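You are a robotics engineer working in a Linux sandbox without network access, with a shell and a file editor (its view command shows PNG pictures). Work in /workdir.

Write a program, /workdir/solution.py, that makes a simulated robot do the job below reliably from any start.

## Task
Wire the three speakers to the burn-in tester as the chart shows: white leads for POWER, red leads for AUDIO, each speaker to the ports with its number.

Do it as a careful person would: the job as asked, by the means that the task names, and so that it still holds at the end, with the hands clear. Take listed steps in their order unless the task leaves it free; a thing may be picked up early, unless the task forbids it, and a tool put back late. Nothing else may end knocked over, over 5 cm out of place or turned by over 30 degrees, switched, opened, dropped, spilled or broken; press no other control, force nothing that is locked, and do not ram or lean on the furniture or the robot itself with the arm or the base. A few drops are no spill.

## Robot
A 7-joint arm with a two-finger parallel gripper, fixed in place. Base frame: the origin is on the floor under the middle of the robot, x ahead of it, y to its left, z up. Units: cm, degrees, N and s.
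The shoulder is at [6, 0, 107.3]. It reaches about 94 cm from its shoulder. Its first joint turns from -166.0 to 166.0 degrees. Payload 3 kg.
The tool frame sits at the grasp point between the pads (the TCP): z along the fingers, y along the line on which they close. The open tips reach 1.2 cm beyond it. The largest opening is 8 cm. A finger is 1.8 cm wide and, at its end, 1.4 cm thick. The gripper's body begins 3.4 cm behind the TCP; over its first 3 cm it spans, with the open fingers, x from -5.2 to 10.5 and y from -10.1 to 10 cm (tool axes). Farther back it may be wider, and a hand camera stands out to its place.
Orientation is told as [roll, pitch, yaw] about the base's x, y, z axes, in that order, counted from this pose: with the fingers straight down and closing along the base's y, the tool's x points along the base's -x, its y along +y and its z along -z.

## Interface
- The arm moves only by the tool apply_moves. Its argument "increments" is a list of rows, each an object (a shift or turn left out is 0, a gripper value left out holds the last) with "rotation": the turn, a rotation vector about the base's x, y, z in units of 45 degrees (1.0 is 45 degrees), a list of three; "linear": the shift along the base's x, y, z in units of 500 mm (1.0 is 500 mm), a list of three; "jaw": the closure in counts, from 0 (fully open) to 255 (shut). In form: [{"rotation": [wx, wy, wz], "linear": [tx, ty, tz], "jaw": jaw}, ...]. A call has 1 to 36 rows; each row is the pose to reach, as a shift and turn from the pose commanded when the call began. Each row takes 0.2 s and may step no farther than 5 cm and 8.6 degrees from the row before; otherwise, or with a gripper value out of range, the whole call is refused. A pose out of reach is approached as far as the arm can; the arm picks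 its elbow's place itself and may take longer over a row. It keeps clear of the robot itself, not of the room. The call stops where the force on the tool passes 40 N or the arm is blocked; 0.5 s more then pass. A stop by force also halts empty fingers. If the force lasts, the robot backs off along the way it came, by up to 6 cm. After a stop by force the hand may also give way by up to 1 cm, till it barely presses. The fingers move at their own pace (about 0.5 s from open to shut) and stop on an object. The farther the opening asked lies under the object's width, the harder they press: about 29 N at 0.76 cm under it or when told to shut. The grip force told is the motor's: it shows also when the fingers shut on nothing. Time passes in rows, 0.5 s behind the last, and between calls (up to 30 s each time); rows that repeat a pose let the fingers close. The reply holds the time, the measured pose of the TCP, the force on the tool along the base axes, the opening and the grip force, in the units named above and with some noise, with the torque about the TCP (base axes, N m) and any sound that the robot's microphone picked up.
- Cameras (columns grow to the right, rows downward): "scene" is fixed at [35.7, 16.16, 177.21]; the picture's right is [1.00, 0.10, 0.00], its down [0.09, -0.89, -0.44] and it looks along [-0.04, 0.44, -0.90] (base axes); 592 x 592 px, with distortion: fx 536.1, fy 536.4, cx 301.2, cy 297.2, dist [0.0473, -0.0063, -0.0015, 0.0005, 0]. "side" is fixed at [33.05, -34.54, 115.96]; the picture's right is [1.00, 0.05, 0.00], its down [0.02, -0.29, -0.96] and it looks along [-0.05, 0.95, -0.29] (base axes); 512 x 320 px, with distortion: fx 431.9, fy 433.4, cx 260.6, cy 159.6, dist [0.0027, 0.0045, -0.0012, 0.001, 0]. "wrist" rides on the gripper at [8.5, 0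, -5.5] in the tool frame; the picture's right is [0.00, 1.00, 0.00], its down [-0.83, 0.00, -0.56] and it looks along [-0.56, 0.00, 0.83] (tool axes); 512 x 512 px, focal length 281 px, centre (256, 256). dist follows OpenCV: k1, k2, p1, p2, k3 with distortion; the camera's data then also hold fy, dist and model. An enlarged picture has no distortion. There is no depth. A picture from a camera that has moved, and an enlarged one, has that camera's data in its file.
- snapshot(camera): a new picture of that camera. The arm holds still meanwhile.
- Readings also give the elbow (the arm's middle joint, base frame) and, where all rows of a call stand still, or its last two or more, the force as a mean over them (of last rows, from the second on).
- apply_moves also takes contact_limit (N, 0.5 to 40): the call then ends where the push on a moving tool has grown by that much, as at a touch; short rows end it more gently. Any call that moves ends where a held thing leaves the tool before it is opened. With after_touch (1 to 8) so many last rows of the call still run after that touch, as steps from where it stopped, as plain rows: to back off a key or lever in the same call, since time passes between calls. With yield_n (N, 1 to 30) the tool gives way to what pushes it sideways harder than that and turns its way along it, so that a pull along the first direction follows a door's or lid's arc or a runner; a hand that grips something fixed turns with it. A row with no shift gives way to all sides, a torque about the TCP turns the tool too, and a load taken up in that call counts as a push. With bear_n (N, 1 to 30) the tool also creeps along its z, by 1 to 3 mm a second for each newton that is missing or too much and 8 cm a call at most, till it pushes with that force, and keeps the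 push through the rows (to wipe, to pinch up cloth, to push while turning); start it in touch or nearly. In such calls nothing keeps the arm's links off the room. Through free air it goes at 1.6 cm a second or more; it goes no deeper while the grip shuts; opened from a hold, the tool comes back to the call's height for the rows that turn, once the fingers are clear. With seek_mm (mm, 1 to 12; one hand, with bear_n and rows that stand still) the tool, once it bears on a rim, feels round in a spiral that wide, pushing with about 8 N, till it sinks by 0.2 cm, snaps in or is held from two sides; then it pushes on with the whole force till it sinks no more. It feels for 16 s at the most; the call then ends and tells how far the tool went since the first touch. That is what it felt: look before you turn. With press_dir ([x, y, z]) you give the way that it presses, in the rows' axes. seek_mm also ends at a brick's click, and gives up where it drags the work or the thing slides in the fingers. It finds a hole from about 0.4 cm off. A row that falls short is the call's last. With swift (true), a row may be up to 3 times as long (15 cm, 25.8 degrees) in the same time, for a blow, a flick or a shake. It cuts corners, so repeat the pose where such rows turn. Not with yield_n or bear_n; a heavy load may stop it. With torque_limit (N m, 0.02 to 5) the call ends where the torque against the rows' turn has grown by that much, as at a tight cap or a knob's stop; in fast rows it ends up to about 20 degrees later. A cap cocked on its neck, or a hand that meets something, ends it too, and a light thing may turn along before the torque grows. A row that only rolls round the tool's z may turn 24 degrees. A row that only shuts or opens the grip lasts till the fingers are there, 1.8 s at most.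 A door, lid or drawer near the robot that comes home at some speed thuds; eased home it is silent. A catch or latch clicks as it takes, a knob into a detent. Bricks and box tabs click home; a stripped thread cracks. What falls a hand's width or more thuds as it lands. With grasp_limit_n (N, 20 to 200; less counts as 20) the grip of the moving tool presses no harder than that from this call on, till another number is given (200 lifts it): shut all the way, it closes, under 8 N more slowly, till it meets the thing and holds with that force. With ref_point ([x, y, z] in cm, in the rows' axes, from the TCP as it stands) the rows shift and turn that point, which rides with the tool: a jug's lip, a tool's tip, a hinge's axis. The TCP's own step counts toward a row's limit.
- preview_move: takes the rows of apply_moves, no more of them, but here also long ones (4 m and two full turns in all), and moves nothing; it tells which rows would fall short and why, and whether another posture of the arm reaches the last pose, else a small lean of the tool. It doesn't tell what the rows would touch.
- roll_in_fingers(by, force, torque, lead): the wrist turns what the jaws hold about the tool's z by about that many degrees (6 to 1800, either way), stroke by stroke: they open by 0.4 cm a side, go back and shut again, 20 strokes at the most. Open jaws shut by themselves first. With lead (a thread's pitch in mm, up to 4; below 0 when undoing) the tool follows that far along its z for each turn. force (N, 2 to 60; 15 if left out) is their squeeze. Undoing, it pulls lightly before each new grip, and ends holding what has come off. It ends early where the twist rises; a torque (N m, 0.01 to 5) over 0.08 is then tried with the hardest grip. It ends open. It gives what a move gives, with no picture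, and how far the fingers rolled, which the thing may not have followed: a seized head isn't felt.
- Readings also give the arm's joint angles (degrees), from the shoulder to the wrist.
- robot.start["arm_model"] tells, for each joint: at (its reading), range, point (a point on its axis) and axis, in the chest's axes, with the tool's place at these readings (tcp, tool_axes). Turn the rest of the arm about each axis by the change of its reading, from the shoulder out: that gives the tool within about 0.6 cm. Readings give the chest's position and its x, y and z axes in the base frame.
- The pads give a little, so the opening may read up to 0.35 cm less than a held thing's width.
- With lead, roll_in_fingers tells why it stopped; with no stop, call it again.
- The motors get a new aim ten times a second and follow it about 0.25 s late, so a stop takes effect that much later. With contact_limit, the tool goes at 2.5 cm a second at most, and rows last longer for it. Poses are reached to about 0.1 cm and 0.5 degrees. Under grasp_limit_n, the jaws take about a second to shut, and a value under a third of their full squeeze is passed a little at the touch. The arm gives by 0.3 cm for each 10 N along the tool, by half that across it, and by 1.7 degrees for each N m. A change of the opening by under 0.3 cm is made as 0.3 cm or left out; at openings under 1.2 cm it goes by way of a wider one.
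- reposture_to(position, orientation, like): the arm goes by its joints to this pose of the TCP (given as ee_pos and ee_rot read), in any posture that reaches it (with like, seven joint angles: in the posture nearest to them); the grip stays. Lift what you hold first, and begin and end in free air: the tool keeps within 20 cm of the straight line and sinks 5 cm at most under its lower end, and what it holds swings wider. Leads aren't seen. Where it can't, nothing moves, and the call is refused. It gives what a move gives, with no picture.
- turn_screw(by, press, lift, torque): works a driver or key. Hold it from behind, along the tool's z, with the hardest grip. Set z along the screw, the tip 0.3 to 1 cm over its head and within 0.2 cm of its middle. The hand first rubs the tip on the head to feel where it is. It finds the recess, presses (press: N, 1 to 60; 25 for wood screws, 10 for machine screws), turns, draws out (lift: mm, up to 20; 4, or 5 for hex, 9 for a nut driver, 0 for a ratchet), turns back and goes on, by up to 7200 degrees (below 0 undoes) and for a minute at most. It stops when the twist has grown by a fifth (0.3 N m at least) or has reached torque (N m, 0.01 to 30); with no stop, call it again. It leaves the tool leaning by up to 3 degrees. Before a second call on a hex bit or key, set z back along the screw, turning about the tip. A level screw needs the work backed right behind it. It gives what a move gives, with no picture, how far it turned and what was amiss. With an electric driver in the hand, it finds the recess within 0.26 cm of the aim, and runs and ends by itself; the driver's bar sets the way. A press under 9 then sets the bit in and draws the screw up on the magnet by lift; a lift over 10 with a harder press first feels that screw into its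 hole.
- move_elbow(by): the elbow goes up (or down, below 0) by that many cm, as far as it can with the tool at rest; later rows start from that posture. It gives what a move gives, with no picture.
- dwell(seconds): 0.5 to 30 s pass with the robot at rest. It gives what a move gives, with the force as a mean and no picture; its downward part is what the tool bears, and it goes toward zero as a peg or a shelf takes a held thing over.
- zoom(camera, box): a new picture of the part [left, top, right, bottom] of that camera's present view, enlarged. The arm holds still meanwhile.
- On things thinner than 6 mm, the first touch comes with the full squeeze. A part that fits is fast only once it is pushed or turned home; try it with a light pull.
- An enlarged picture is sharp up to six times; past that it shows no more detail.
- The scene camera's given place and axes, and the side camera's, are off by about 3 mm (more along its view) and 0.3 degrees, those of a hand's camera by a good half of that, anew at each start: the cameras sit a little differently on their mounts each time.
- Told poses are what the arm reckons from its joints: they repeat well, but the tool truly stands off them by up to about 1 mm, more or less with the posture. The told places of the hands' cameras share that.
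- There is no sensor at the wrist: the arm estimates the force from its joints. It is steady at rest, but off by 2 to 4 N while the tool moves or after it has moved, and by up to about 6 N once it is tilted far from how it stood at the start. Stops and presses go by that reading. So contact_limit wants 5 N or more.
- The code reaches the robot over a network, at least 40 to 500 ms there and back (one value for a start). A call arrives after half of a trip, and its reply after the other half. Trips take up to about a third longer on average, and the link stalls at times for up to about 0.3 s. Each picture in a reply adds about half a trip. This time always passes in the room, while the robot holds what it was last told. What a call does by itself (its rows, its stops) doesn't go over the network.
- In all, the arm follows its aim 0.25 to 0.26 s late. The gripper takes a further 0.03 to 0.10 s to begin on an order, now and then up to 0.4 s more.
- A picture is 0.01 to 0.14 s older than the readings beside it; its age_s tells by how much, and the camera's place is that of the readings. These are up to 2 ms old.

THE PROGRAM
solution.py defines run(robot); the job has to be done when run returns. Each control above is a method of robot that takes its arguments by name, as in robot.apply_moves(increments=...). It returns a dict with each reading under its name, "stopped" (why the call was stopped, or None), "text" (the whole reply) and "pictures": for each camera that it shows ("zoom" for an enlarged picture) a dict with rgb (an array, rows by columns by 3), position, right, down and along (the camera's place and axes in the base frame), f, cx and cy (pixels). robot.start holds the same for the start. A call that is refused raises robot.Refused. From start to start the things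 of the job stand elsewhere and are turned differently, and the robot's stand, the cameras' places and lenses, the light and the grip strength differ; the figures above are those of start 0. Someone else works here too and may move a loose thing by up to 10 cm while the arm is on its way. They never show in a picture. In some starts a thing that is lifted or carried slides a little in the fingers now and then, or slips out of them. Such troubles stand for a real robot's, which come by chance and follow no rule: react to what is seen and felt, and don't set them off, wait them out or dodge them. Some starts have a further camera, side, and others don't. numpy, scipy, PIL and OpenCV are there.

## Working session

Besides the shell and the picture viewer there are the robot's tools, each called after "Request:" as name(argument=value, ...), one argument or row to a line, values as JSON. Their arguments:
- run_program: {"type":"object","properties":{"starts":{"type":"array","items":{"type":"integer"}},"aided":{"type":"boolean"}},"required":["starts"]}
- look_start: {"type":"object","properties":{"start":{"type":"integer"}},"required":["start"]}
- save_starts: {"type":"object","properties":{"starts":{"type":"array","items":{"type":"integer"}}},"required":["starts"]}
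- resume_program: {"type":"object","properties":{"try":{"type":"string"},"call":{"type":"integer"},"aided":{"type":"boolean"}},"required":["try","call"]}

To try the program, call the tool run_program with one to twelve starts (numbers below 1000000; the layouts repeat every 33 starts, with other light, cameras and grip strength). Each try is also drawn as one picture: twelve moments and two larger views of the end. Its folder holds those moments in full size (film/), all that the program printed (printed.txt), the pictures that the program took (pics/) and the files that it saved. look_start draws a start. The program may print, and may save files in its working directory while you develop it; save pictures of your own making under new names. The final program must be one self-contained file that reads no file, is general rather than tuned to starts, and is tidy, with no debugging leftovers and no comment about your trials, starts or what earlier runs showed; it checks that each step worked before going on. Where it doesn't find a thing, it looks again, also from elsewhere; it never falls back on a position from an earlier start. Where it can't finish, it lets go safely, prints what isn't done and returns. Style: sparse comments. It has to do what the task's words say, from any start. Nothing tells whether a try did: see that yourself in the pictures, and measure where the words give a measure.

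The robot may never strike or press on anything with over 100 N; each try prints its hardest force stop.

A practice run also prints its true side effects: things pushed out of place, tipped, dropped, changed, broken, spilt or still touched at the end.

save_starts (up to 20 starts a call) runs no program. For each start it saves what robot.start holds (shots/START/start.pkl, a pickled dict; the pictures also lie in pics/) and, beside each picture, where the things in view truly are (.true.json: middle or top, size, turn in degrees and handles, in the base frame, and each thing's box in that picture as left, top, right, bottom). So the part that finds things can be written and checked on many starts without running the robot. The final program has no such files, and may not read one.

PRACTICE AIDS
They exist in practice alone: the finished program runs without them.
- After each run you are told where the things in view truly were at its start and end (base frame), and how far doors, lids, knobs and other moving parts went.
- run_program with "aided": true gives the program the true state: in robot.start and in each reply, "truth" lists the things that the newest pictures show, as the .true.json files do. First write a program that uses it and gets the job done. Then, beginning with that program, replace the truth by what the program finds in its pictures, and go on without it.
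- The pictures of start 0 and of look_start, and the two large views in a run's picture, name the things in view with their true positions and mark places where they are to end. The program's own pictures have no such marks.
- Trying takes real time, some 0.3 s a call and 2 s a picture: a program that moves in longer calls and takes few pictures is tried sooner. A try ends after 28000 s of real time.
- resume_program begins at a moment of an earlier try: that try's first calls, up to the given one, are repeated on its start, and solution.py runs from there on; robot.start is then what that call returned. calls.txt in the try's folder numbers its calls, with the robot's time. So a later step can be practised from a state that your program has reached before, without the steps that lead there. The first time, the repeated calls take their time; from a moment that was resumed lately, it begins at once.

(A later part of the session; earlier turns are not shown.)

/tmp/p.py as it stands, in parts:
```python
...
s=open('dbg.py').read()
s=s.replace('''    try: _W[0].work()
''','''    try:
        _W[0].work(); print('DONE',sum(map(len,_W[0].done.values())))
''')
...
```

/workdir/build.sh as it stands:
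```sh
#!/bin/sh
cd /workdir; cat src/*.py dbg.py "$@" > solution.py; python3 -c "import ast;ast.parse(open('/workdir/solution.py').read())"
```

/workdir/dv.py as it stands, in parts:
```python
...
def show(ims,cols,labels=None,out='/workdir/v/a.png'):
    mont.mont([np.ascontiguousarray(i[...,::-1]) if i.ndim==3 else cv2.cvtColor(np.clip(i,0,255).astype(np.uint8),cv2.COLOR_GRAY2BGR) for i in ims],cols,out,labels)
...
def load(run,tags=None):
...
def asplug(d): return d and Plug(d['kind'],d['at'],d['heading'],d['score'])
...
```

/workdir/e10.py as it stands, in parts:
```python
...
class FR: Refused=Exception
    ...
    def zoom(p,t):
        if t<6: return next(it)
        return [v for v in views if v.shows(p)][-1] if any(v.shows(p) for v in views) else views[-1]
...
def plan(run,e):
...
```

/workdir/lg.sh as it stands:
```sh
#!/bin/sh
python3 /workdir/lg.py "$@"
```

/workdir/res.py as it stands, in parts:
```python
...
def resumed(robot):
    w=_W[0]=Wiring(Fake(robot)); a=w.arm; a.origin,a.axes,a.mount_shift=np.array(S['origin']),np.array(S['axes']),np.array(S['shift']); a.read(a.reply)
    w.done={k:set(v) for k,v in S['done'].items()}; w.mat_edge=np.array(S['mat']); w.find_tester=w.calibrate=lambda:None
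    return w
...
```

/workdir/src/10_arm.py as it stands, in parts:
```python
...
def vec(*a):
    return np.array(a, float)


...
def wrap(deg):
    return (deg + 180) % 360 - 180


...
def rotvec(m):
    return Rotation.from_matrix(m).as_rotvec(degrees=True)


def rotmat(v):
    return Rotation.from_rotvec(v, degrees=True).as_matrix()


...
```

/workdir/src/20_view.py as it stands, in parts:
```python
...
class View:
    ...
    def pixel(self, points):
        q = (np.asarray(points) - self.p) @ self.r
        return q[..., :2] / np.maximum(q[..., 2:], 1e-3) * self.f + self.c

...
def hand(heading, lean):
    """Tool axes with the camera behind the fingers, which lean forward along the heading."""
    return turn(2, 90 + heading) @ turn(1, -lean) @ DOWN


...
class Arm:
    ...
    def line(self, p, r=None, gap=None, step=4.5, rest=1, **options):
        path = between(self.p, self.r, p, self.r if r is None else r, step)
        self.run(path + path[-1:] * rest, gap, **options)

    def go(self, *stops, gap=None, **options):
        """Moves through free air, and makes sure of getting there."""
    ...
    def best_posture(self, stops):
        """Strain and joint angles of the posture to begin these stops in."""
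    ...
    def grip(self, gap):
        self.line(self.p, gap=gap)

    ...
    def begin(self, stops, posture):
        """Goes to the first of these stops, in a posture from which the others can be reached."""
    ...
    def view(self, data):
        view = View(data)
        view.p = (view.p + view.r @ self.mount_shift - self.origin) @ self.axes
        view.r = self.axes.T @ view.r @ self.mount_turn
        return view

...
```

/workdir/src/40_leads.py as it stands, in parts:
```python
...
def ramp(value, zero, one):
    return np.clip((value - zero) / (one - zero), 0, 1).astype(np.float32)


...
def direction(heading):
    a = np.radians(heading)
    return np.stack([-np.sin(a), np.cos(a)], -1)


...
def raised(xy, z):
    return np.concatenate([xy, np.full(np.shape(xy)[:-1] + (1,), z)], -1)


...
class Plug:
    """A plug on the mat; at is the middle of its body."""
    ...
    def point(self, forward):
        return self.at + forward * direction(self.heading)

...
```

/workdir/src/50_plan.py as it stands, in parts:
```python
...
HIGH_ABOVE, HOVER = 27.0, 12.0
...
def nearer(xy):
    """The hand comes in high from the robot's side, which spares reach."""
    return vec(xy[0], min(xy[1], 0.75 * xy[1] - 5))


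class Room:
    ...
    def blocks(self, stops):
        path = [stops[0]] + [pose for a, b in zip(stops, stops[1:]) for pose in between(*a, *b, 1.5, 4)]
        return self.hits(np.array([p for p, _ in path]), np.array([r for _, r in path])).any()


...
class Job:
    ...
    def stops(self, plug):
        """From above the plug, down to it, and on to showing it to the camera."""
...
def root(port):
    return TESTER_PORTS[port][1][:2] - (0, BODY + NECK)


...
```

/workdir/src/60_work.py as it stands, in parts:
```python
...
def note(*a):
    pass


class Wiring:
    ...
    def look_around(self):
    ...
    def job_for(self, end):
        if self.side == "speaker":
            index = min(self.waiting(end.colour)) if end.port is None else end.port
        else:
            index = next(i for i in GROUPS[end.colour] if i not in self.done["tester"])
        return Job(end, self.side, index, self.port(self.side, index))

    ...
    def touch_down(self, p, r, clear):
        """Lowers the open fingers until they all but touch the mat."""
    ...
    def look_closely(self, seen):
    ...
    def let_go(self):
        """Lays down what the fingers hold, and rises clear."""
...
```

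```bash
cd /workdir; cat src/60_work.py; cat dbg.py; cat lg.py; cat mkres.py
```

```text
# ---------------------------------------------------------------- the work

def note(*a):
    pass


class Wiring:
    ROUNDS = 48

    def __init__(self, robot):
        self.robot, self.arm = robot, Arm(robot)
        self.speakers = list(SPEAKERS)
        self.done = {"tester": set(), "speaker": set()}
        self.failures, self.last_seen, self.tidied, self.ends = [], {}, 0, []
        self.survey = self.room = self.mat_edge = self.on_top = None
        self.topple_way = 1

    @property
    def side(self):
        """The speakers' plugs would be in the hand's way, so the tester comes first."""
        return "speaker" if len(self.done["tester"]) == 6 or self.done["speaker"] else "tester"

    def port(self, side, index):
        kind, place = TESTER_PORTS[index]
        if side == "tester":
            return place
        return vec(self.speakers[index % 3] + (1.9 if kind == "red" else -1.9), 0, HIGH)

    def travel(self, stops):
        _, posture = self.arm.best_posture(stops)
        if posture is None:
            raise Trouble("a pose is out of reach")
        self.arm.begin(stops, posture)

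    def sightings(self):
        """Pictures in which to look for the tester: those of the start, then new ones with the arm swung round."""
        pictures = self.robot.start["pictures"]
        yield from (View(pictures[camera]) for camera in ("scene", "wrist", "side") if camera in pictures)
        ahead = heading_of(self.arm.p)
        for heading in ahead + vec(0, 40, -40, 80, -80, 120, -120):
            try:
                self.travel([(raised(40 * direction(heading), self.arm.kin.shoulder[2] + 18), hand(heading, 0))])
            except Trouble:
                continue
            yield self.arm.photo()
            yield View(self.robot.snapshot(camera="scene")["pictures"]["scene"])

    def find_tester(self):
        arm = self.arm
        for view in self.sightings():
            found = find_buttons(view, arm.kin.shoulder[2] - 18)
            if found:
                arm.shift_frame(*found)
                self.travel([(vec(0, -20, 38), hand(0, 0))])
                closer = find_buttons(arm.photo(), BUTTONS[2])
                note('found', *found, closer and closer[0], closer and closer[1])
                if closer:
                    return arm.shift_frame(*closer)
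                arm.shift_frame(-arm.origin @ arm.axes, -found[1])
        raise Trouble("the tester was not found")

    def calibrate(self):
        arm = self.arm
        stops = [(vec(0, -24, HIGH_ABOVE), hand(0, 0)), (vec(0, -26, 11), hand(0, 0))]
        stops += [(vec(x, -10, 10.5), hand(0, 22)) for x in (-10, 0, 10)] + [(vec(10, -12, HIGH_ABOVE), hand(0, 10))]
        self.travel(stops)
        arm.go(stops[1], gap=8.1)
        sights = [(arm.zoom_pixel((256 + 128 * side, 370), 6), side, arm.width) for side in (-1, 1)]
        arm.grip(0)
        shut = arm.zoom_pixel((256, 370), 6)
        arm.mount_shift, arm.mount_turn, miss = fit_mount(sights + [(shut, side, arm.width) for side in (-1, 1)])
        views = []
        for stop in stops[2:5]:
            arm.go(stop, gap=8.1)
            views.append(arm.zoom(vec(stop[0][0], 0, 7.5), 2.1))
        origin, yaw, res = fit_tester(views)
        note('calibrated', arm.mount_shift, miss, origin, yaw, res, views)
        arm.go(stops[5])
        arm.shift_frame(origin, yaw)

    def look_around(self):
        arm = self.arm
        self.travel([(vec(5, -17, 48), hand(0, -12))])
        views = [arm.zoom(vec(x, -12, 0), 2.6) for x in (-25, 35, 5)]
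        self.survey = Map(views, (-42, 50), (-29, 10), 0.08, self.mat_edge)
        self.mat_edge = self.survey.mat_edge
        plugged = [self.port(side, i) for side in self.done for i in self.done[side]]
        self.room, self.ends = Room(self.survey, plugged), []
        for colour, group in GROUPS.items():
            waiting, loose = self.waiting(colour), len(set(group) - self.done["tester"])
            if loose or waiting:
                self.ends += find_ends(self.survey, colour, waiting, loose, plugged, self.last_seen)
        self.last_seen = {e.port: e.plug for e in self.ends if e.port is not None and e.sure}
        note('survey', self.survey, self.ends, views)
        self.find_layers()

    def waiting(self, colour):
        return sorted(set(GROUPS[colour]) & self.done["tester"] - self.done["speaker"])

    def find_layers(self):
        """Finds out which lead lies on top wherever two cross."""
        leads = [e for i, e in enumerate(self.ends) if not any(e.same_lead(other) for other in self.ends[:i])]
        for a, b in itertools.combinations(leads, 2):
            for at in crossings(a.line, b.line) if self.side == "speaker" or None in (a.port, b.port) else ():
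                if a.colour == b.colour:
                    view = self.arm.zoom(raised(at, 0.45), 6)
                    darker = (dimming(view, a, b, at) - dimming(view, b, a, at)) / (0.04 if a.colour == "red" else 0.015)
                    note('crossing', view, at, darker, [a.line, b.line])
                else:
                    darker = 2 * np.subtract(*(self.survey.read(self.survey.ink[e.colour], at[None])[0] for e in (b, a)))
                for end in self.ends:
                    end.over += [(other, ramp(sign * darker, -1, 1)) for own, other, sign in ((a, b, 1), (b, a, -1)) if end.same_lead(own)]

    def check_ports(self):
        """Strikes off the ports that show an empty hole; tells whether there were any."""
        self.travel([(vec(0, -24, HIGH_ABOVE), hand(0, 15))])
        count = sum(map(len, self.done.values()))
        for side, index in [(side, index) for side in self.done for index in self.done[side]]:
            port = self.port(side, index)
            view = self.arm.zoom(port, 6)
            score = find_hole(view, plug_kind(side, index), port, 0.3)[1]
            note('port', view, side, index, score)
            if score > 0.8:
                self.done[side].discard(index)
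        return sum(map(len, self.done.values())) < count

    def job_for(self, end):
        if self.side == "speaker":
            index = min(self.waiting(end.colour)) if end.port is None else end.port
        else:
            index = next(i for i in GROUPS[end.colour] if i not in self.done["tester"])
        return Job(end, self.side, index, self.port(self.side, index))

    def heads(self):
        """The ends that are to be plugged in at this stage, and those not told apart yet."""
        if self.side == "speaker":
            return [e for e in self.ends if not e.loose and self.waiting(e.colour)]
        return [e for e in self.ends if e.port is None and not (e.sure and e.plug.kind == "slim" and e.mate)
                and set(GROUPS[e.colour]) - self.done["tester"]]

    def choose_job(self):
        """The best job, and the ends of leads that had better be shifted first."""
        heads, rated, easy = self.heads(), [], []
        for end in (e for e in heads if e.sure and (self.side, e.plug.kind) != ("tester", "slim")):
            job, plug = self.job_for(end), end.plug
            crowd = crowding(self.survey, plug)
            tried = sum(np.linalg.norm(plug.at - f) < 2.5 for f in self.failures)
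            strain = job.plan(self.arm, self.room, plug) if plug.at[1] > self.mat_edge[1] - 0.8 else np.inf
            if self.side == "tester":
                course = cKDTree(laid_course(job.index))
                buried = [e for e in heads if not end.same_lead(e) and course.query(e.line)[0].min() < 1]
                harm = sum(1.5 if e.colour == "red" else 3 for e in buried)
            else:
                buried, harm = heads, abs(self.port("tester", end.port)[0]) / 4
            if self.on_top and plug.same_as(self.on_top, 8, 60):
                buried, harm = [], -10
            note('job', plug.kind, plug.at, round(plug.heading), job.index, round(crowd, 2), round(strain, 1), round(harm, 1), round(end.burden(), 1))
            if strain < TOO_AWKWARD:
                easy.append(end)
                if crowd < 0.25 and tried < 2:
                    rated.append((0.3 * strain + 40 * crowd + 6 * tried + harm + end.burden(), job, buried))
        if not rated:
            return None, heads
        _, job, buried = min(rated, key=lambda t: t[0])
        covering = [e for e in heads if e.loose and any(e.same_lead(other) and surely > 0.6 for other, surely in job.end.over)]
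        return job, covering + [e for e in buried if (e.sure or not e.plug) and e not in covering and not any(map(e.same_lead, easy))]

    def planner(self, end, goodness):
        ports = [] if end.loose else [end.port] if end.sure or not end.plug else self.waiting(end.colour)
        return ShiftPlanner(self.arm, self.room, self.survey, goodness, self.ends, end, ports)

    def choose_shift(self, awkward, worth):
        goodness, options, best = Goodness(self.arm, self.room, self.survey, self.side), [], None
        stuck = cKDTree([e.plug.at for e in awkward if e.plug] + [(99, 99)])
        in_the_way = [e for e in self.ends if not e.loose and e not in awkward and stuck.query(e.line[:24])[0].min() < 2.5]
        for end in awkward + in_the_way:
            options += self.planner(end, goodness).options(self.failures, end.burden() + 6 * (end in in_the_way))
        for shift in sorted(options, key=lambda s: s.cost)[:200]:
            if shift.cost > (best.cost - 1 if best else worth):
                break
            if self.room.blocks(shift.stops):
                continue
            strain, shift.posture = self.arm.best_posture(shift.stops)
            if strain < TOO_AWKWARD:
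                after = self.job_for(shift.end).plan(self.arm, self.room, shift.outcome) if shift.end in awkward else 0
                shift.cost += 0.15 * strain + min(8, 0.1 * after)
                best = shift if best is None or shift.cost < best.cost else best
        return best

    def touch_down(self, p, r, clear):
        """Lowers the open fingers until they all but touch the mat."""
        arm = self.arm
        arm.go((p + 1.5 * Z, r))
        for _ in range(2):
            arm.line(p - 0.3 * Z, r, step=0.15, rest=0, contact_limit=6)
            if arm.p[2] < p[2] + clear:
                arm.line(raised(p[:2], arm.p[2] + (0.04 if arm.stopped else 0.2)), r)
                return
        raise Trouble("the fingers came down on something")

    def look_closely(self, seen):
        view = self.arm.zoom(raised(seen.at, 0.4), 2.6)
        close = Map([view], seen.at[0] + vec(-5, 5), seen.at[1] + vec(-5, 5), 0.04, self.mat_edge)
        plugs = [plug for plug in close.plugs([seen.kind] + ["on edge"] * (seen.kind != "red")) if plug.same_as(seen, 1.2, 20)]
        note('close', view, close, seen, plugs)
        if not plugs:
            raise Trouble("the plug is no longer where it was seen")
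        plug = Plug(seen.kind, plugs[0].at, plugs[0].heading)
        return plug if plugs[0].kind == "on edge" else Plug(plug.kind, plug.point(front_edge(view, plug) + 0.05), plug.heading)

    def take(self, job):
        arm, kind = self.arm, job.end.plug.kind
        stops = job.stops(job.end.plug)
        arm.begin(stops, job.posture)
        arm.go(stops[1], gap=WIDTH[kind] + 1.0)
        stops = job.stops(self.look_closely(job.end.plug))
        self.touch_down(*stops[2], 0.25)
        arm.grip(0)
        note('gripped', kind, arm.p, arm.width)
        if kind != "red" and 0.55 < arm.width < 1:
            self.topple()
        if not -0.13 < arm.width - GRIPPED[kind] < 0.15:
            raise Trouble("the fingers did not close on the plug")
        self.last_seen.pop(job.end.port, None)
        arm.go(*stops[3:])
        if arm.width < GRIPPED[kind] - 0.2:
            raise Trouble("the plug slipped out")

    def push(self, touch, level, limit):
        """Pushes along the port in small steps; tells whether the plug snapped home, is blocked on the rim, or is part way in."""
        arm, rest, sent, outcome = self.arm, self.arm.force.copy(), self.arm.p.copy(), "part way"
        met, load = None, np.zeros(3)
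        for _ in range(30):
            step = 0.15 * Y + (touch - arm.p) * vec(0.5, 0, 0.5) * (arm.p[1] < touch[1])
            if load[1] < -10:
                step += load * vec(0.01, 0, 0.015)
            if met is not None and arm.p[1] > met + 0.2 and level > arm.p[2] + 0.05:
                step += min(level - arm.p[2], 0.12) * Z
            sent += step
            arm.line(arm.p + step, arm.r)
            load = arm.force - rest
            met = arm.p[1] if met is None and load[1] < -2.5 else met
            note('push', arm.p - touch, load, arm.width, "snap" in arm.reply["text"], arm.stopped)
            if "snap" in arm.reply["text"]:
                outcome = "home"
            elif load[1] < -15 and arm.p[1] < met + 0.09 and arm.p[1] < touch[1] + 0.75:
                outcome = "blocked"
            if outcome != "part way" or arm.stopped or load[1] < -33 or arm.p[1] > limit:
                break
        if not arm.stopped:
            arm.line(arm.p + (arm.p - sent), arm.r)
        return outcome

    def push_from_behind(self, hole, kind, limit):
        """A stiff plug slides in the fingers, so they take it by the neck and push on its shoulders."""
        arm, r = self.arm, self.arm.r
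        arm.grip(WIDTH[kind] + 0.5)
        behind = hole - (BODY + 0.6 * TIP[kind]) * Y - r @ vec(-0.9, 0, 1.2) - 0.25 * Z
        arm.go((vec(hole[0], behind[1], arm.p[2]), r), (behind, r))
        arm.grip(0)
        note('regrip', arm.zoom_pixel((256, 352), 4), arm.width)
        return self.push(behind - Y, behind[2] + 0.12, limit) if arm.holding else "lost"

    def plug_in(self, job):
        arm, kind = self.arm, job.end.plug.kind
        r, limit = hand(0, PLUG_IN_LEAN[job.side]), -2.1 if job.side == "tester" else -1.6
        lean, back = PICK[job.side]
        view = arm.zoom_pixel((256, 352), 6)
        note('held', view, kind, job.side)
        rise = tip_rise(view, arm.p, arm.r, kind, job.side)
        tip = r @ hand(0, lean).T @ vec(0, back + TIP[kind], THICK[kind] / 2 - tip_height(lean) + rise)
        arm.go((job.port + vec(0, -5.5, -0.3), r))
        view = arm.zoom(job.port, 5)
        hole, score = find_hole(view, kind, job.port, 0.3)
        note('hole', view, hole - job.port, score)
        if score < 0.7:
            hole = job.port
        for aside, up in ((0, 0), (0, 0.17), (0, -0.17), (0.17, 0), (-0.17, 0), (0, 0.34), (0, -0.34)):
            touch = hole - tip + vec(aside, 0, up)
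            arm.go((vec(arm.p[0], min(arm.p[1], touch[1] - 0.6), arm.p[2]), r), (touch - 0.6 * Y, r))
            arm.line(touch - 0.15 * Y, r)
            outcome = self.push(touch, (hole - tip)[2] + rise - 0.08, limit)
            if outcome != "blocked":
                break
            note('retry')
        if outcome == "part way":
            outcome = self.push_from_behind(hole, kind, limit)
        note('pushed', kind, job.side, job.index, outcome)
        if outcome != "home":
            arm.go((arm.p - 3.5 * Y, r))
            raise Trouble("the plug did not snap in")
        arm.grip(WIDTH[kind] + 0.8)
        self.done[job.side].add(job.index)
        arm.go((arm.p + vec(0, -0.6, 2), r), (vec(arm.p[0], -6, arm.p[2] + 8), r), (vec(arm.p[0], -10, HIGH_ABOVE), r))

    def put_back(self, job):
        """Carries a plug that did not go in to a free spot on the mat."""
        arm = self.arm
        course = 360.0 if job.side == "speaker" and job.end.plug.heading < 0 else 0.0
        hold = Hold(0, 0, vec(arm.p[0], -12.5), course, 0, PICK[job.side][0], 0)
        arm.go((vec(arm.p[0], min(arm.p[1], -6), arm.p[2]), arm.r), (vec(arm.p[0], -11, max(arm.p[2], 10)), arm.r))
        shifts = self.planner(job.end, Goodness(arm, self.room, self.survey, job.side)).layings(hold)
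        for shift in shifts:
            stops = shift.stops[5:-2]
            if not self.room.blocks(stops) and arm.strain_from_here(stops) < TOO_AWKWARD:
                note('put back', shift.outcome.at, shift.outcome.heading)
                self.on_top = shift.outcome
                return arm.go(*stops)

    def do_job(self, job):
        self.take(job)
        try:
            self.plug_in(job)
        except Trouble:
            if self.arm.holding and job.index not in self.done[job.side]:
                self.put_back(job)
            raise

    def do_shift(self, shift):
        arm, stops = self.arm, shift.stops
        note('shift', shift.cost, vars(shift.hold), stops[-2][0], shift.outcome.at, shift.outcome.heading)
        arm.begin(stops, shift.posture)
        arm.go(stops[1], gap=shift.hold.gap)
        self.touch_down(*stops[2], 0.6)
        arm.grip(0)
        note('gripped', 'cable', arm.p, arm.width)
        if not arm.holding:
            raise Trouble("the fingers missed the lead")
        if shift.hold.link == 0 and shift.end.colour == "white" and 0.55 < arm.width < 1:
            self.topple()
        arm.go(*stops[3:-2], **({"contact_limit": 7} if shift.tied else {}))
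        self.let_go()

    def topple(self):
        """Pushes over the white plug between the fingers, which stands on its edge."""
        arm = self.arm
        p, r = arm.p, arm.r
        self.topple_way *= -1
        arm.grip(2.8)
        arm.line(p + 0.9 * Z, r)
        arm.line(p + 0.9 * Z + 2.1 * self.topple_way * r[:, 1], r, step=0.4)
        raise Trouble("the plug stood on its edge")

    def let_go(self):
        """Lays down what the fingers hold, and rises clear."""
        arm = self.arm
        lean = np.degrees(np.arccos(min(1, -arm.r[2, 2])))
        if arm.holding and arm.p[2] > tip_height(lean) + 0.6:
            if arm.p[1] > -11 and arm.p[2] > 7:
                arm.line(vec(arm.p[0], -12, arm.p[2]))
            arm.line(raised(arm.p[:2], min(arm.p[2], 6)), contact_limit=15 if arm.p[2] < 9 else 40, rest=0)
            arm.line(raised(arm.p[:2], tip_height(lean) + 0.25), contact_limit=8, rest=0, step=0.4)
        arm.grip(max(arm.width, 1.0) + 0.8)
        if abs(arm.p[0]) < 18 and arm.p[1] > -5 and arm.p[2] > 2.5:
            arm.line(vec(arm.p[0], -6, arm.p[2] + 3))
        arm.line(raised(arm.p[:2], max(arm.p[2], HOVER)))
        arm.line(raised(nearer(arm.p), max(arm.p[2], HIGH_ABOVE)))

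    def step(self):
        """Looks, and then plugs one end in or moves a lead to where it can be taken; False if there is no way on."""
        self.look_around()
        job, awkward = self.choose_job()
        if job is None and any(e.plug is None for e in self.ends) and self.check_ports():
            return True
        shift = None
        if awkward and (job is None or self.tidied < 2):
            shift = self.choose_shift(awkward, 10 + job.end.burden() if job else 90)
        self.on_top = shift and shift.outcome
        if shift:
            self.tidied += 1
            self.failures.append(shift.hold.at)
            self.do_shift(shift)
        elif job:
            self.failures.append(job.end.plug.at)
            self.do_job(job)
            self.failures, self.tidied = [], 0
        return bool(job or shift)

    def work(self):
        self.find_tester()
        self.calibrate()
        idle = 0
        for _ in range(self.ROUNDS):
            try:
                if len(self.done["speaker"]) == 6 and not self.check_ports():
                    break
                idle = 0 if self.step() else idle + 1
                if idle == 2:
                    note('stuck')
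                    break
            except Trouble as trouble:
                note('trouble', str(trouble), self.arm.stopped)
                self.let_go()

    def report(self):
        missing = [f"the {'POWER' if i < 3 else 'AUDIO'} lead {i % 3 + 1} is not in the {side}"
                   for side in self.done for i in range(6) if i not in self.done[side]]
        print("Not done: " + "; ".join(missing) + "." if missing else "All six leads are plugged in at both ends.")


def run(robot):
    wiring = Wiring(robot)
    try:
        wiring.work()
    except (Trouble, robot.Refused) as trouble:
        print("Stopped:", trouble)
        if wiring.arm.holding:
            wiring.let_go()
    wiring.report()


import pickle, time, os
np.set_printoptions(precision=2,suppress=True,linewidth=200)
_n=[0]; _W=[None]
def _plain(x):
    if isinstance(x,Map): return None
    if isinstance(x,View): return dict(vars(x),rgb=cv2.imencode('.png',x.rgb)[1],_view=1)
    if isinstance(x,(Plug,End)): return {k:_plain(v) for k,v in vars(x).items()}
    if isinstance(x,(list,tuple)): return [_plain(v) for v in x]
    return x
def note(tag,*a):
    w=_W[0]; arm=w.arm; extra=None
    if tag in TRUTH and 'truth' in w.robot.start:
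        t=w.robot.snapshot(camera='wrist').get('truth')
        if t: extra=[(x['name'].split()[0],(vec(*x['centre'])-arm.origin)@arm.axes,wrap(x['yaw']-rotvec(arm.axes)[2]),x['tilt'],x.get('foot_top_z')) for x in t if 'plug' in x['name']]
    txt=[x for x in a if isinstance(x,(str,int,float,np.ndarray,np.number,np.bool_,dict,type(None)))]
    if tag=='survey': txt=['%s%s@%s:%.0f'%(e.plug.kind[0] if e.plug else '?','' if e.port is None else e.port,e.plug.at.round() if e.plug else '',e.margin) for e in a[1]]
    if tag=='close': txt=[(p.at-a[2].at,round(p.heading-a[2].heading)) for p in a[3]]
    with open('log.txt','a') as f: print('%d t%.0f'%(_n[0],arm.reply['time_s']),tag,*[('%.2f'%x if isinstance(x,float) else x) for x in txt],file=f)
    with open('log.pkl','ab') as f: pickle.dump(dict(n=_n[0],tag=tag,a=_plain(a),p=arm.p,r=arm.r,q=arm.q,width=arm.width,truth=extra,origin=arm.origin,axes=arm.axes,done={k:set(v) for k,v in w.done.items()},mat_edge=w.mat_edge,shoulder=arm.kin.shoulder),f)
    _n[0]+=1
TRUTH=('close','held','pushed')
def run(robot):
    _W[0]=Wiring(robot)
    try:
        _W[0].work(); print('DONE',sum(map(len,_W[0].done.values())))
    except Exception:
        import traceback
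        with open('log.txt','a') as f: f.write(traceback.format_exc())
        print('CRASH',traceback.format_exc().splitlines()[-1])
import sys,pickle,numpy as np,os
from dv import Plug
run=sys.argv[1]; lo,hi=(int(sys.argv[2]),int(sys.argv[3])) if len(sys.argv)>3 else (0,99)
f=open('/workdir/runs/'+run+'/log.pkl','rb'); s=-1; out=''
def v(x): return ','.join('%.0f'%a for a in np.ravel(x)[:2])
while True:
    try: e=pickle.load(f)
    except EOFError: break
    t,a=e['tag'],e['a']
    if t=='survey': s+=1
    if not lo<=s<=hi: continue
    if t=='survey': out+='|%d '%s
    elif t=='job' and os.environ.get('J'): out+='job(%s %s h%d i%d c%.1f s%.0f h%.0f b%.0f) '%(a[0][0],v(a[1]),*a[2:8])
    elif t=='gripped': out+='%s@%s:%.2f '%(a[0][0],v(a[1]),a[2])
    elif t=='pushed': out+='%s%d %s '%(a[1][0].upper(),a[2],a[3])
    elif t=='shift': h=a[1]; out+='SH(c%.0f l%d>%s/%.0f) '%(a[0],h['link'],v(a[3]),a[4])
    elif t=='trouble': out+='!%s '%' '.join(a[0].split()[1:5])
    elif t in('retry','regrip','stuck','refused','put back','toppled'): out+=t+' '
    elif t=='port' and a[3]>0.6: out+='port%s%d:%.2f '%(a[1][0],a[2],a[3])
print(run,out[:3000])
# usage: mkres.py RUN survey_index  -> writes res.py (state literals), prints the call to resume at
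import sys,re
from dv import *
run,i=sys.argv[1],int(sys.argv[2]); L=load(run,['survey','calibrated']); cal=L[0]; e=L[1+i]
st=pickle.load(open('shots/%d/start.pkl'%(int(run.split('start')[1])%33),'rb'))
t=[float(re.match(r'\d+ t(\d+)',l).group(1)) for l in open('runs/%s/log.txt'%run) if l.startswith('%d t'%e['n']) and ' survey' in l][0]
calls=[l.split() for l in open('runs/%s/calls.txt'%run)]
c=[x for x in calls if float(x[1])<=t+0.5 and x[3]=='reposture_to'][-1]; print('resume at',c,'t',t)
S=dict(origin=e['origin'].tolist(),axes=e['axes'].tolist(),done={k:sorted(v) for k,v in e['done'].items()},mat=e['mat_edge'].tolist(),shift=cal['a'][0].tolist(),
       model={k:np.array(v).tolist() for k,v in st['arm_model'].items() if k in('point','range')})
open('res.py','w').write('''
S=%r
class Fake:
    def __init__(s,robot): s.r=robot; s.start=dict(robot.start,arm_model=S['model'],pictures=robot.snapshot(camera='wrist')['pictures'])
    def __getattr__(s,k): return getattr(s.r,k)
def resumed(robot):
    w=_W[0]=Wiring(Fake(robot)); a=w.arm; a.origin,a.axes,a.mount_shift=np.array(S['origin']),np.array(S['axes']),np.array(S['shift']); a.read(a.reply)
    w.done={k:set(v) for k,v in S['done'].items()}; w.mat_edge=np.array(S['mat']); w.find_tester=w.calibrate=lambda:None
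    return w
def run(robot):
    w=resumed(robot); w.ROUNDS=globals().get('NR',20)
    try: w.work(); print('DONE',sum(map(len,w.done.values())))
    except Exception:
        import traceback; print(traceback.format_exc()[-600:])
'''%S)
```

```bash
cd /workdir; ./build.sh; cat dv.py; cat x1.py; cat sv2.py; cat e10.py; nproc; ls runs | tail -20
```

```text
import pickle,glob,sys,json,os,time,mont
for _f in sorted(glob.glob('/workdir/src/*.py')): exec(compile(open(_f).read(),_f,'exec'))
np.set_printoptions(precision=2,suppress=True,linewidth=200)
def asview(d):
    v=View.__new__(View); v.__dict__.update(d); return v
def loadlog(run):
    o,M,log=pickle.load(open(run+'/log.pkl','rb'))
    return o,M,[(l[0],asview(l[1]))+l[2:] if isinstance(l[1],dict) and 'rgb' in l[1] else l for l in log]
def show(ims,cols,labels=None,out='/workdir/v/a.png'):
    mont.mont([np.ascontiguousarray(i[...,::-1]) if i.ndim==3 else cv2.cvtColor(np.clip(i,0,255).astype(np.uint8),cv2.COLOR_GRAY2BGR) for i in ims],cols,out,labels)
def _rv(x):
    if isinstance(x,dict) and x.get('_view'):
        d=dict(x); d['rgb']=cv2.imdecode(d['rgb'],1); return asview(d)
    if isinstance(x,list): return [_rv(v) for v in x]
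    return x
def load(run,tags=None):
    if not run.startswith('runs'): run='runs/'+run
    out=[]
    with open('/workdir/'+run+'/log.pkl','rb') as f:
        while True:
            try: e=pickle.load(f)
            except EOFError: break
            if tags is None or e['tag'] in tags: e['a']=_rv(e['a']); out.append(e)
    return out
def asplug(d): return d and Plug(d['kind'],d['at'],d['heading'],d['score'])
def surveys(run):
    for e in load(run,['survey']):
        yield e, Map(e['a'][2],(-42,50),(-29,10),0.08,e['mat_edge'])
def drawmap(m,ends,scale=0.7):
    im=np.clip(m.rgb,0,255).astype(np.uint8).copy()
    for d in ends:
        d=d if isinstance(d,dict) else dict(vars(d),plug=d.plug and vars(d.plug))
        col=(0,255,0) if d['margin']>4 else (255,255,0)
        cv2.polylines(im,[(m.cell(np.array(d.get('line',d.get('cable'))))).astype(np.int32)],False,col,1)
        if d['plug']:
            p=asplug(d['plug']); c=m.cell(p.at).astype(int); t=m.cell(p.point(2.5)).astype(int)
            cv2.line(im,tuple(map(int,c)),tuple(map(int,t)),(0,0,0),2)
    im=im[::-1].copy()
    for d in ends:
        d=d if isinstance(d,dict) else dict(vars(d),plug=d.plug and vars(d.plug))
        if d['plug']:
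            c=m.cell(d['plug']['at']).astype(int); cv2.putText(im,'%s%s:%.0f'%(d['plug']['kind'][0],'' if d['port'] is None else d['port'],d['margin']),(int(c[0])+10,int(im.shape[0]-c[1])-10),0,0.6,(255,255,0),2)
    return cv2.resize(im,None,fx=scale,fy=scale,interpolation=cv2.INTER_AREA)

def run(robot):
    w=resumed(robot); arm=w.arm
    for roll,z,back in ((80,12,1),(-80,12,1),(45,5.5,0),(45,5.5,0),(-45,5.5,0),(-45,5.5,0),(0,0,0)):
        w.look_around(); end=[e for e in w.ends if e.plug][0]; job=w.job_for(end); print(roll,end.plug.at,round(end.plug.heading),end=' ')
        job.plan(arm,w.room,end.plug); stops=job.stops(end.plug); arm.begin(stops,job.posture); arm.go(stops[1],gap=2.6)
        plug=w.look_closely(end.plug); p,_=grasp_pose(plug.at,plug.heading,'speaker'); r=hand(plug.heading,0); p[2]=1.2
        w.touch_down(p,r,0.4); arm.grip(0); print(arm.width)
        if not roll: break
        d=raised(direction(plug.heading),0); up=raised(p[:2],z)
        try:
            arm.go((up,r),(up,rotmat(roll*d)@r))
            if back: arm.go((up,r),(p+0.2*Z,r))
        except Trouble as t: print(t)
        arm.grip(3); arm.go((raised(p[:2],14),arm.r)); arm.go((raised(p[:2],22),r))
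from dv import *
ims=[];lab=[]
for a in sys.argv[1:]:
    run,idx=a.split(':'); L=load(run,['survey'])
    for i in eval('[%s]'%idx):
        ims.append(drawmap(Map(L[i]['a'][2],(-42,50),(-29,10),0.08,L[i]['mat_edge']),L[i]['a'][1],0.42)); lab.append(run[9:]+':%d'%i)
show(ims,3,lab)
from dv import *
import dv
class FR: Refused=Exception
def state(run,e):
    k=int(run.split('start')[1]); r=FR(); r.start=pickle.load(open('shots/%d/start.pkl'%(k%33),'rb')); w=Wiring(r); w.arm.origin,w.arm.axes=e['origin'],e['axes']; w.arm.q=e['q']; w.arm.kin.shoulder=e['shoulder']
    w.done=e['done']; w.mat_edge=e['mat_edge']; views=list(e['a'][2]); w.travel=lambda s:None; it=iter(views)
    def zoom(p,t):
        if t<6: return next(it)
        return [v for v in views if v.shows(p)][-1] if any(v.shows(p) for v in views) else views[-1]
    w.arm.zoom=zoom
    return w
def plan(run,e):
    w=state(run,e); t=time.time(); w.look_around(); ends=w.ends; t1=time.time(); job,aw=w.choose_job(); t2=time.time()
    s=w.choose_shift(aw,10+job.end.burden() if job else 90) if aw else None
    im=drawmap(w.survey,ends,1.0); m=w.survey; c=lambda p:(int(m.cell(p[:2])[0]),int(im.shape[0]-m.cell(p[:2])[1]))
    if s:
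        cv2.polylines(im,[np.array([c(p) for p,_ in s.stops])],False,(255,0,255),2); cv2.circle(im,c(s.hold.at),10,(0,0,0),3)
        cv2.arrowedLine(im,c(s.outcome.point(-3)),c(s.outcome.point(2)),(0,0,0),3)
    elif job: cv2.circle(im,c(job.end.plug.at),22,(0,255,0),3)
    print(run,e['n'],job and (job.end.plug.at.round(),job.index),len(aw),s and ('%.1f'%s.cost,s.hold.link,s.hold.flip,s.hold.lean,'%.1f'%s.hold.cost),'%.1f %.1f %.1f'%(t1-t,t2-t1,time.time()-t2))
    return cv2.resize(im,None,fx=.4,fy=.4,interpolation=cv2.INTER_AREA)
if __name__=='__main__':
    ims=[];lab=[]
    for a in sys.argv[1:]:
        run,idx=a.split(':'); L=load(run,['survey'])
        for i in eval('[%s]'%idx): ims.append(plan(run,L[i])); lab.append(run[9:]+':%d'%i)
    show(ims,3,lab)
2
016_start22
016_start31
016_start5
016_start7
017_start11
017_start15
017_start18
017_start2
017_start20
017_start22
017_start7
017_start9
018_start15
019_start15
020_start15
021_start15
022_start15
022_start48
023_start15
024_start22
```

```bash
cd /workdir; cat > t6.py <<'E'
from dv import *
L=load('024_start22',['close'])
ims=[];lab=[]
for e in L:
    v=e['a'][0]; p=asplug(e['a'][2]); uv=v.pixel(raised(p.at,0.4)).astype(int); x,y=np.clip(uv,110,400)
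    ims.append(cv2.resize(v.rgb[y-110:y+110,x-110:x+110],None,fx=1.5,fy=1.5,interpolation=cv2.INTER_CUBIC)); lab.append(str(e['n']))
show(ims,4,lab)
E
python3 t6.py; python3 sv2.py 024_start22:0 >/dev/null; cp v/a.png v/b.png; python3 t6.py; ./lg.sh 017_start22
```

```text
017_start22 |0 w@-30,-6:1.50 T0 home |1 w@-28,-22:1.50 T1 home |2 SH(c9 l4>-5,-19/90) c@-1,-5:0.21 |3 r@-4,-19:0.84 T5 home |4 r@4,-16:0.87 T4 home |5 r@41,-19:0.84 T3 home |6 SH(c14 l0>-31,-8/54) c@-34,-8:1.17 |7 SH(c9 l4>30,-11/-75) c@-11,-11:0.27 |8 SH(c5 l0>-20,-19/90) c@29,-11:1.17 |9 w@-18,-16:1.53 T2 home |10 s@-18,-24:1.17 S2 home |11 r@21,-21:0.87 S3 home |12 s@6,-13:1.35 !fingers did not close |13 s@-31,-8:1.17 S0 home |14 s@6,-13:1.32 !fingers did not close |15 !fingers came down on |16 s@6,-13:1.32 !fingers did not close |17 r@27,-19:0.87 S4 home |18 s@6,-13:1.32 !fingers did not close |19 r@27,-16:0.84 S5 home |20 s@6,-13:1.29 put back !plug has shifted in |21 s@3,-19:0.72 !plug stood on its |22 s@4,-20:0.75 !plug stood on its |23 SH(c1 l4>5,-19/-68) c@1,-21:0.27 |24 SH(c3 l7>4,-17/-54) c@-2,-21:0.24 |25 s@5,-21:0.72 !plug stood on its |26 SH(c5 l4>5,-19/-68) c@2,-22:0.30 |27 SH(c6 l7>4,-17/-54) c@-2,-21:0.27 |28 SH(c6 l0>5,-19/-68) c@6,-20:0.72 !plug stood on its |29 SH(c7 l4>5,-19/-68) c@2,-22:0.27 |30 SH(c8 l10>6,-14/-54) c@-5,-21:0.24 |31 SH(c6 l0>6,-19/-82) c@7,-20:0.75 !plug stood on its |32 SH(c9 l0>6,-19/-82) c@7,-21:0.75 !plug stood on its |33 SH(c11 l6>5,-19/-68) c@1,-21:0.27 |34 SH(c9 l0>5,-19/-68) c@5,-21:0.72 !plug stood on its |35 SH(c10 l0>5,-19/-68) c@5,-22:0.72 !plug stood on its |36 SH(c11 l6>5,-19/-68) c@-1,-22:0.27 |37 SH(c11 l10>6,-14/-54) c@-4,-20:0.24 |38 SH(c14 l5>5,-19/-68) c@2,-21:0.30 |39 SH(c14 l10>6,-14/-54) c@-5,-20:0.24 |40 SH(c16 l8>4,-15/-40) c@-1,-21:0.27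 |41 SH(c16 l4>5,-19/-68) c@2,-21:0.30 |42 SH(c17 l10>6,-14/-54) c@-5,-20:0.24 |43 SH(c15 l0>6,-19/-82) c@7,-20:0.72 !plug stood on its |44 SH(c19 l14>-29,-8/68) c@-5,-17:0.27 |45 s@-26,-16:0.72 !plug stood on its |46 s@-26,-17:0.75 !plug stood on its |47 SH(c2 l4>-25,-17/82) c@-23,-17:0.27 
```

View /workdir/v/a.png

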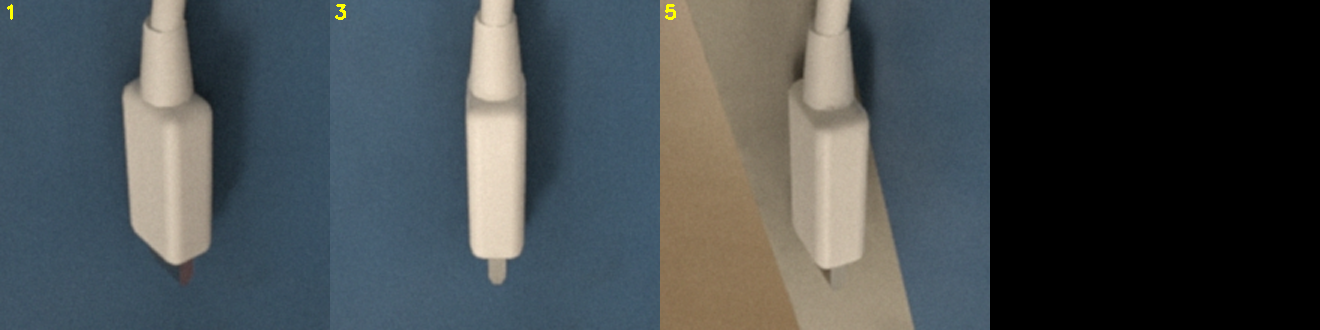

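View /workdir/v/b.png

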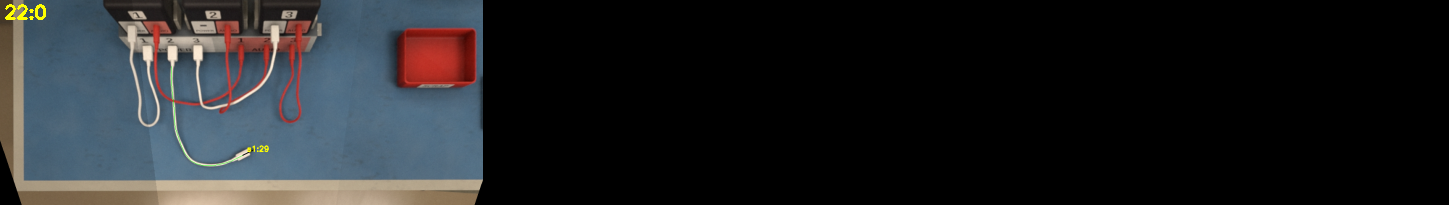

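```bash
cd /workdir; python3 - <<'E'
import json,glob
t=json.load(open(glob.glob('shots/0/pics/*scene*.true.json')[0]))
t=t if isinstance(t,list) else t.get('things',t)
print([x for x in t if 'plug' in x['name']][:2]); print([x['name'] for x in t])
print([x for x in t if 'lead' in x['name'] or 'cord' in x['name'] or 'cable' in x['name']][:1])
E
cat > x2.py <<'E'

def tl(w,at,tag=''):
    arm=w.arm; s=w.robot.snapshot(camera='wrist'); t=[x for x in s['truth'] if 'plug' in x['name']]
    x=min(t,key=lambda x:np.linalg.norm(((vec(*x['centre'])-arm.origin)@arm.axes)[:2]-at)); c=(vec(*x['centre'])-arm.origin)@arm.axes
    print(tag,c,'yaw %.0f tilt %.0f'%(wrap(x['yaw']-rotvec(arm.axes)[2]),x['tilt'])); note('shot',arm.zoom(c,5),tag); return c
def run(robot):
    w=resumed(robot); arm=w.arm
    w.look_around(); end=[e for e in w.ends if e.plug][0]; job=w.job_for(end); plug=end.plug
    job.plan(arm,w.room,plug); stops=job.stops(plug); arm.begin(stops,job.posture)
    for way in (1,-1,-1,1,1):
        arm.go((job.stops(plug)[1]),gap=2.6); c=tl(w,plug.at,'before')
        plug=w.look_closely(Plug('slim',c[:2],plug.heading)); r=hand(plug.heading,0); side=way*r[:,1]
        p=raised(plug.at,3.0)-0.8*side
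        arm.go((p+2*Z,r),gap=0); arm.go((p,r)); f0=arm.force.copy()
        arm.line(p-1.2*Z,r,step=0.15,rest=0,contact_limit=5); print('touch',arm.p[2],arm.force-f0)
        arm.line(arm.p+1.6*side,r,step=0.2,bear_n=5); print('drag',arm.p[2],arm.force-f0)
        arm.line(arm.p+1.0*Z,r,step=0.1)
        arm.go((raised(arm.p[:2],8),r)); c=tl(w,plug.at,'after %d'%way); plug=Plug('slim',c[:2],plug.heading)
E
cat res.py | head -3 | cut -c1-300; ./build.sh res.py x2.py
```

```text
[{'name': 'wide white plug', 'centre': [19.3, 70.8, 74.4], 'size': [1.6, 0.9, 4.5], 'yaw': 53.0, 'tilt': 90, 'foot_top_z': [74.0, 74.9], 'box': [242, 265, 259, 280]}, {'name': 'slim white plug', 'centre': [43.2, 52.3, 74.4], 'size': [1.2, 0.8, 4.2], 'yaw': -128.0, 'tilt': 90, 'foot_top_z': [74.0, 74.8], 'box': [348, 356, 366, 372]}]
['white power lead', 'wide white plug', 'slim white plug', 'red audio lead', 'red plug', 'red plug', 'white power lead', 'wide white plug', 'slim white plug', 'red audio lead', 'red plug', 'red plug', 'white power lead', 'wide white plug', 'slim white plug', 'red audio lead']
[{'name': 'white power lead', 'centre': [31.3, 61.5, 74.2], 'corners': [[21.0, 69.5, 74.4], [41.7, 53.5, 74.4], [41.7, 53.5, 74.4], [21.0, 69.5, 74.4]], 'top_z': 74.4, 'box': [257, 278, 348, 357]}]

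S={'origin': [49.72927047256109, 62.476426746385705, 74.12122793730154], 'axes': [[0.7079672411823934, 0.7062452728426509, 0.0], [-0.7062452728426507, 0.7079672411823935, 0.0], [0.0, 0.0, 1.0]], 'done': {'tester': [0, 1, 2, 3, 4, 5], 'speaker': [0, 2, 3, 4, 5]}, 'mat': [-37.520000000000095, -24.2800
class Fake:
```

Request:
resume_program(
  try="017_start22",
  call=564,
  aided=true,
)

```text
start 22: the program ran to its end; ended at 937 s after 71 calls; force stops 0; side effects: none; picture: runs/025_start22/film.png
truly, at the start (base frame, cm): white power lead middle [24.1, 56.5, 74.2]; wide white plug middle [13.9, 67.6, 74.4], turned 42.0 degrees; slim white plug middle [34.2, 45.4, 74.4], turned -138.0 degrees; red audio lead middle [62.0, 33.7, 74.5]; red plug middle [60.0, 48.9, 74.5], turned -179.0 degrees; red plug middle [67.1, 19.3, 74.5], turned 28.0 degrees; white power lead middle [29.0, 66.8, 74.4]; wide white plug middle [23.2, 80.7, 74.4], turned 24.0 degrees; slim white plug middle [35.1, 53.1, 74.4], turned -152.0 degrees; red audio lead middle [50.7, 38.2, 74.3]; red plug middle [41.3, 50.4, 74.5], turned 35.0 degrees; red plug middle [60.5, 26.3, 74.5], turned -140.0 degrees; white power lead middle [28.9, 67.5, 74.2]; wide white plug middle [18.3, 78.2, 74.4], turned 35.0 degrees; slim white plug middle [39.3, 56.8, 74.4], turned -148.0 degrees; red audio lead middle [54.1, 53.2, 74.7]
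truly, at the end (base frame, cm): white power lead middle [35.0, 55.9, 75.5]; wide white plug middle [42.7, 67.5, 77.0], turned -46.0 degrees; slim white plug middle [38.5, 45.0, 74.7], turned -115.0 degrees; red audio lead middle [41.0, 59.8, 78.7]; red plug middle [42.4, 68.3, 83.8], turned -45.0 degrees; red plug middle [51.7, 58.9, 77.0], turned -45.0 degrees; white power lead middle [34.1, 64.7, 79.1]; wide white plug middle [39.6, 70.8, 76.9], turned -43.0 degrees; slim white plug middle [39.5, 70.8, 83.8], turned -45.0 degrees; red audio lead middle [45.9, 54.2, 79.2]; red plug middle [55.0, 55.7, 77.0], turned -46.0 degrees; red plug middle [50.3, 60.4, 83.8], turned -45.0 degrees; white power lead middle [45.2, 55.1, 79.4]; wide white plug middle [46.1, 64.3, 77.0], turned -45.0 degrees; slim white plug middle [55.3, 54.8, 83.8], turned -43.0 degrees; red audio lead middle [52.5, 47.0, 78.8]
before [  3.97 -19.6    0.58] yaw -63 tilt 90
touch 2.5787720626984623 [-0.36 -2.76  0.1 ]
drag 2.038772062698456 [ 1.62 -4.03  0.9 ]
after 1 [  3.97 -19.6    0.58] yaw -64 tilt 90
before [  3.97 -19.6    0.58] yaw -64 tilt 90
touch 2.568772062698457 [-0.  -2.4  0.4]
drag 2.3687720626984543 [-1.27  1.56  2.2 ]
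after -1 [  4.18 -19.95   0.58] yaw -66 tilt 90
before [  4.18 -19.95   0.58] yaw -66 tilt 90
touch 2.548772062698461 [ 2.33  0.07 -1.3 ]
drag 2.3487720626984583 [-0.49  0.78  2.6 ]
after -1 [  4.39 -20.3    0.58] yaw -69 tilt 90
before [  4.39 -20.3    0.58] yaw -69 tilt 90
touch 2.548772062698461 [-0.92 -2.19  3.2 ]
drag 1.8887720626984645 [ 0.21 -2.9   3.7 ]
after 1 [  4.32 -20.23   0.58] yaw -69 tilt 90
before [  4.32 -20.23   0.58] yaw -69 tilt 90
touch 2.548772062698461 [-0.63  1.2  -0.3 ]
drag 1.9287720626984566 [-0.71  0.43 -0.4 ]
after 1 [  4.39 -20.3    0.58] yaw -70 tilt 90
```

```bash
cd /workdir; cat > x3.py <<'E'

def tl(w,at,tag=''):
    arm=w.arm; s=w.robot.snapshot(camera='wrist'); t=[x for x in s['truth'] if 'slim' in x['name']]
    x=min(t,key=lambda x:x['centre'][2]); c=(vec(*x['centre'])-arm.origin)@arm.axes
    print(tag,c,'yaw %.0f'%(wrap(x['yaw']-rotvec(arm.axes)[2]))); return c
def untwist(w,plug,roll,z):
    arm=w.arm; best=None; rt=root(1)
    for flip,lean,swing,out in itertools.product((0,180),(0,),(0,-40,40,-80,80,-120,120),(0,1)):
        h0=plug.heading%360; h1=h0+swing
        if not 60<h1<300: continue
        bend=h1-180; courses=180+bend*ramp(np.arange(26),5,19); goal=rt+direction(courses).sum(0)*0.85
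        r0=hand(h0+flip,lean); r1=hand(h1+flip,lean); p=raised(plug.point(-0.3),1.2); d=raised(direction(h1),0)
        rr=rotmat(roll*d)@r1
        stops=[(raised(nearer(p),HIGH_ABOVE),r0),(raised(p[:2],HOVER),r0),(p,r0),(p+6*Z,r0),(raised(goal,z+1),r1),(raised(goal,z+1),rotmat(roll/2*d)@r1),(raised(goal,z),rr),(raised(goal,z+6)-4*rr[:,2],rr),(raised(goal,HIGH_ABOVE),r1)]
        if w.room.blocks(stops): continue
        s,q=arm.best_posture(stops)
        if best is None or s<best[0]: best=s,q,stops,flip,h1
    s,q,stops,flip,h1=best; print('plan %.0f'%s,flip,round(h1),stops[6][0])
    arm.begin(stops,q); arm.go(stops[1],gap=2.6); w.touch_down(*stops[2],0.4); arm.grip(0); print('width',arm.width)
    arm.go(*stops[3:7]); w.robot.dwell(seconds=2); note('shot',arm.view(w.robot.snapshot(camera='scene')['pictures']['scene']),'air')
    arm.grip(5); arm.go(*stops[7:])
def run(robot):
    w=resumed(robot); arm=w.arm
    for roll,z in ((-90,12),(-90,12),(0,0)):
        w.look_around(); end=[e for e in w.ends if e.plug][0]; c=tl(w,end.plug.at,'seen %s'%end.plug.kind); note('shot',arm.zoom(c,6),'plug')
        if not roll: break
        try: untwist(w,end.plug,roll,z)
        except Trouble as t: print(t); w.let_go()
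E
./build.sh res.py x3.py
```

```text
(no output)
```

Request:
resume_program(
  try="017_start22",
  call=564,
  aided=true,
)

```text
start 22: the program crashed; ended at 890 s after 22 calls; force stops 0; side effects: none; picture: runs/026_start22/film.png
truly, at the start (base frame, cm): white power lead middle [24.1, 56.5, 74.2]; wide white plug middle [13.9, 67.6, 74.4], turned 42.0 degrees; slim white plug middle [34.2, 45.4, 74.4], turned -138.0 degrees; red audio lead middle [62.0, 33.7, 74.5]; red plug middle [60.0, 48.9, 74.5], turned -179.0 degrees; red plug middle [67.1, 19.3, 74.5], turned 28.0 degrees; white power lead middle [29.0, 66.8, 74.4]; wide white plug middle [23.2, 80.7, 74.4], turned 24.0 degrees; slim white plug middle [35.1, 53.1, 74.4], turned -152.0 degrees; red audio lead middle [50.7, 38.2, 74.3]; red plug middle [41.3, 50.4, 74.5], turned 35.0 degrees; red plug middle [60.5, 26.3, 74.5], turned -140.0 degrees; white power lead middle [28.9, 67.5, 74.2]; wide white plug middle [18.3, 78.2, 74.4], turned 35.0 degrees; slim white plug middle [39.3, 56.8, 74.4], turned -148.0 degrees; red audio lead middle [54.1, 53.2, 74.7]
truly, at the end (base frame, cm): white power lead middle [31.7, 57.3, 75.9]; wide white plug middle [42.7, 67.5, 77.0], turned -45.0 degrees; slim white plug middle [22.7, 48.8, 70.0], turned 125.0 degrees; red audio lead middle [41.0, 59.4, 78.9]; red plug middle [42.4, 68.3, 83.8], turned -45.0 degrees; red plug middle [51.7, 58.9, 77.0], turned -45.0 degrees; white power lead middle [34.1, 64.7, 79.1]; wide white plug middle [39.6, 70.8, 76.9], turned -43.0 degrees; slim white plug middle [39.5, 70.8, 83.8], turned -45.0 degrees; red audio lead middle [45.9, 54.2, 79.2]; red plug middle [55.0, 55.7,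 77.0], turned -45.0 degrees; red plug middle [50.3, 60.4, 83.8], turned -44.0 degrees; white power lead middle [45.2, 55.1, 79.3]; wide white plug middle [46.1, 64.3, 77.0], turned -45.0 degrees; slim white plug middle [55.3, 54.8, 83.8], turned -43.0 degrees; red audio lead middle [52.5, 47.0, 78.8]
seen slim [  3.97 -19.6    0.58] yaw -63
plan 1 180 176 [ -9.32 -25.68  12.  ]
width 0.72
Traceback (most recent call last):
  File "solution.py", line 1488, in run
    w.look_around(); end=[e for e in w.ends if e.plug][0]; c=tl(w,end.plug.at,'seen %s'%end.plug.kind); note('shot',arm.zoom(c,6),'plug')
                         ~~~~~~~~~~~~~~~~~~~~~~~~~~~~~^^^
IndexError: list index out of range
```

```bash
cd /workdir; sed -i 's/if not 60<h1<300: continue/if not (60<h1<115 or 245<h1<300): continue/; s/(0,-40,40,-80,80,-120,120)/range(-220,221,20)/' x3.py; ./build.sh res.py x3.py
```

```text
(no output)
```

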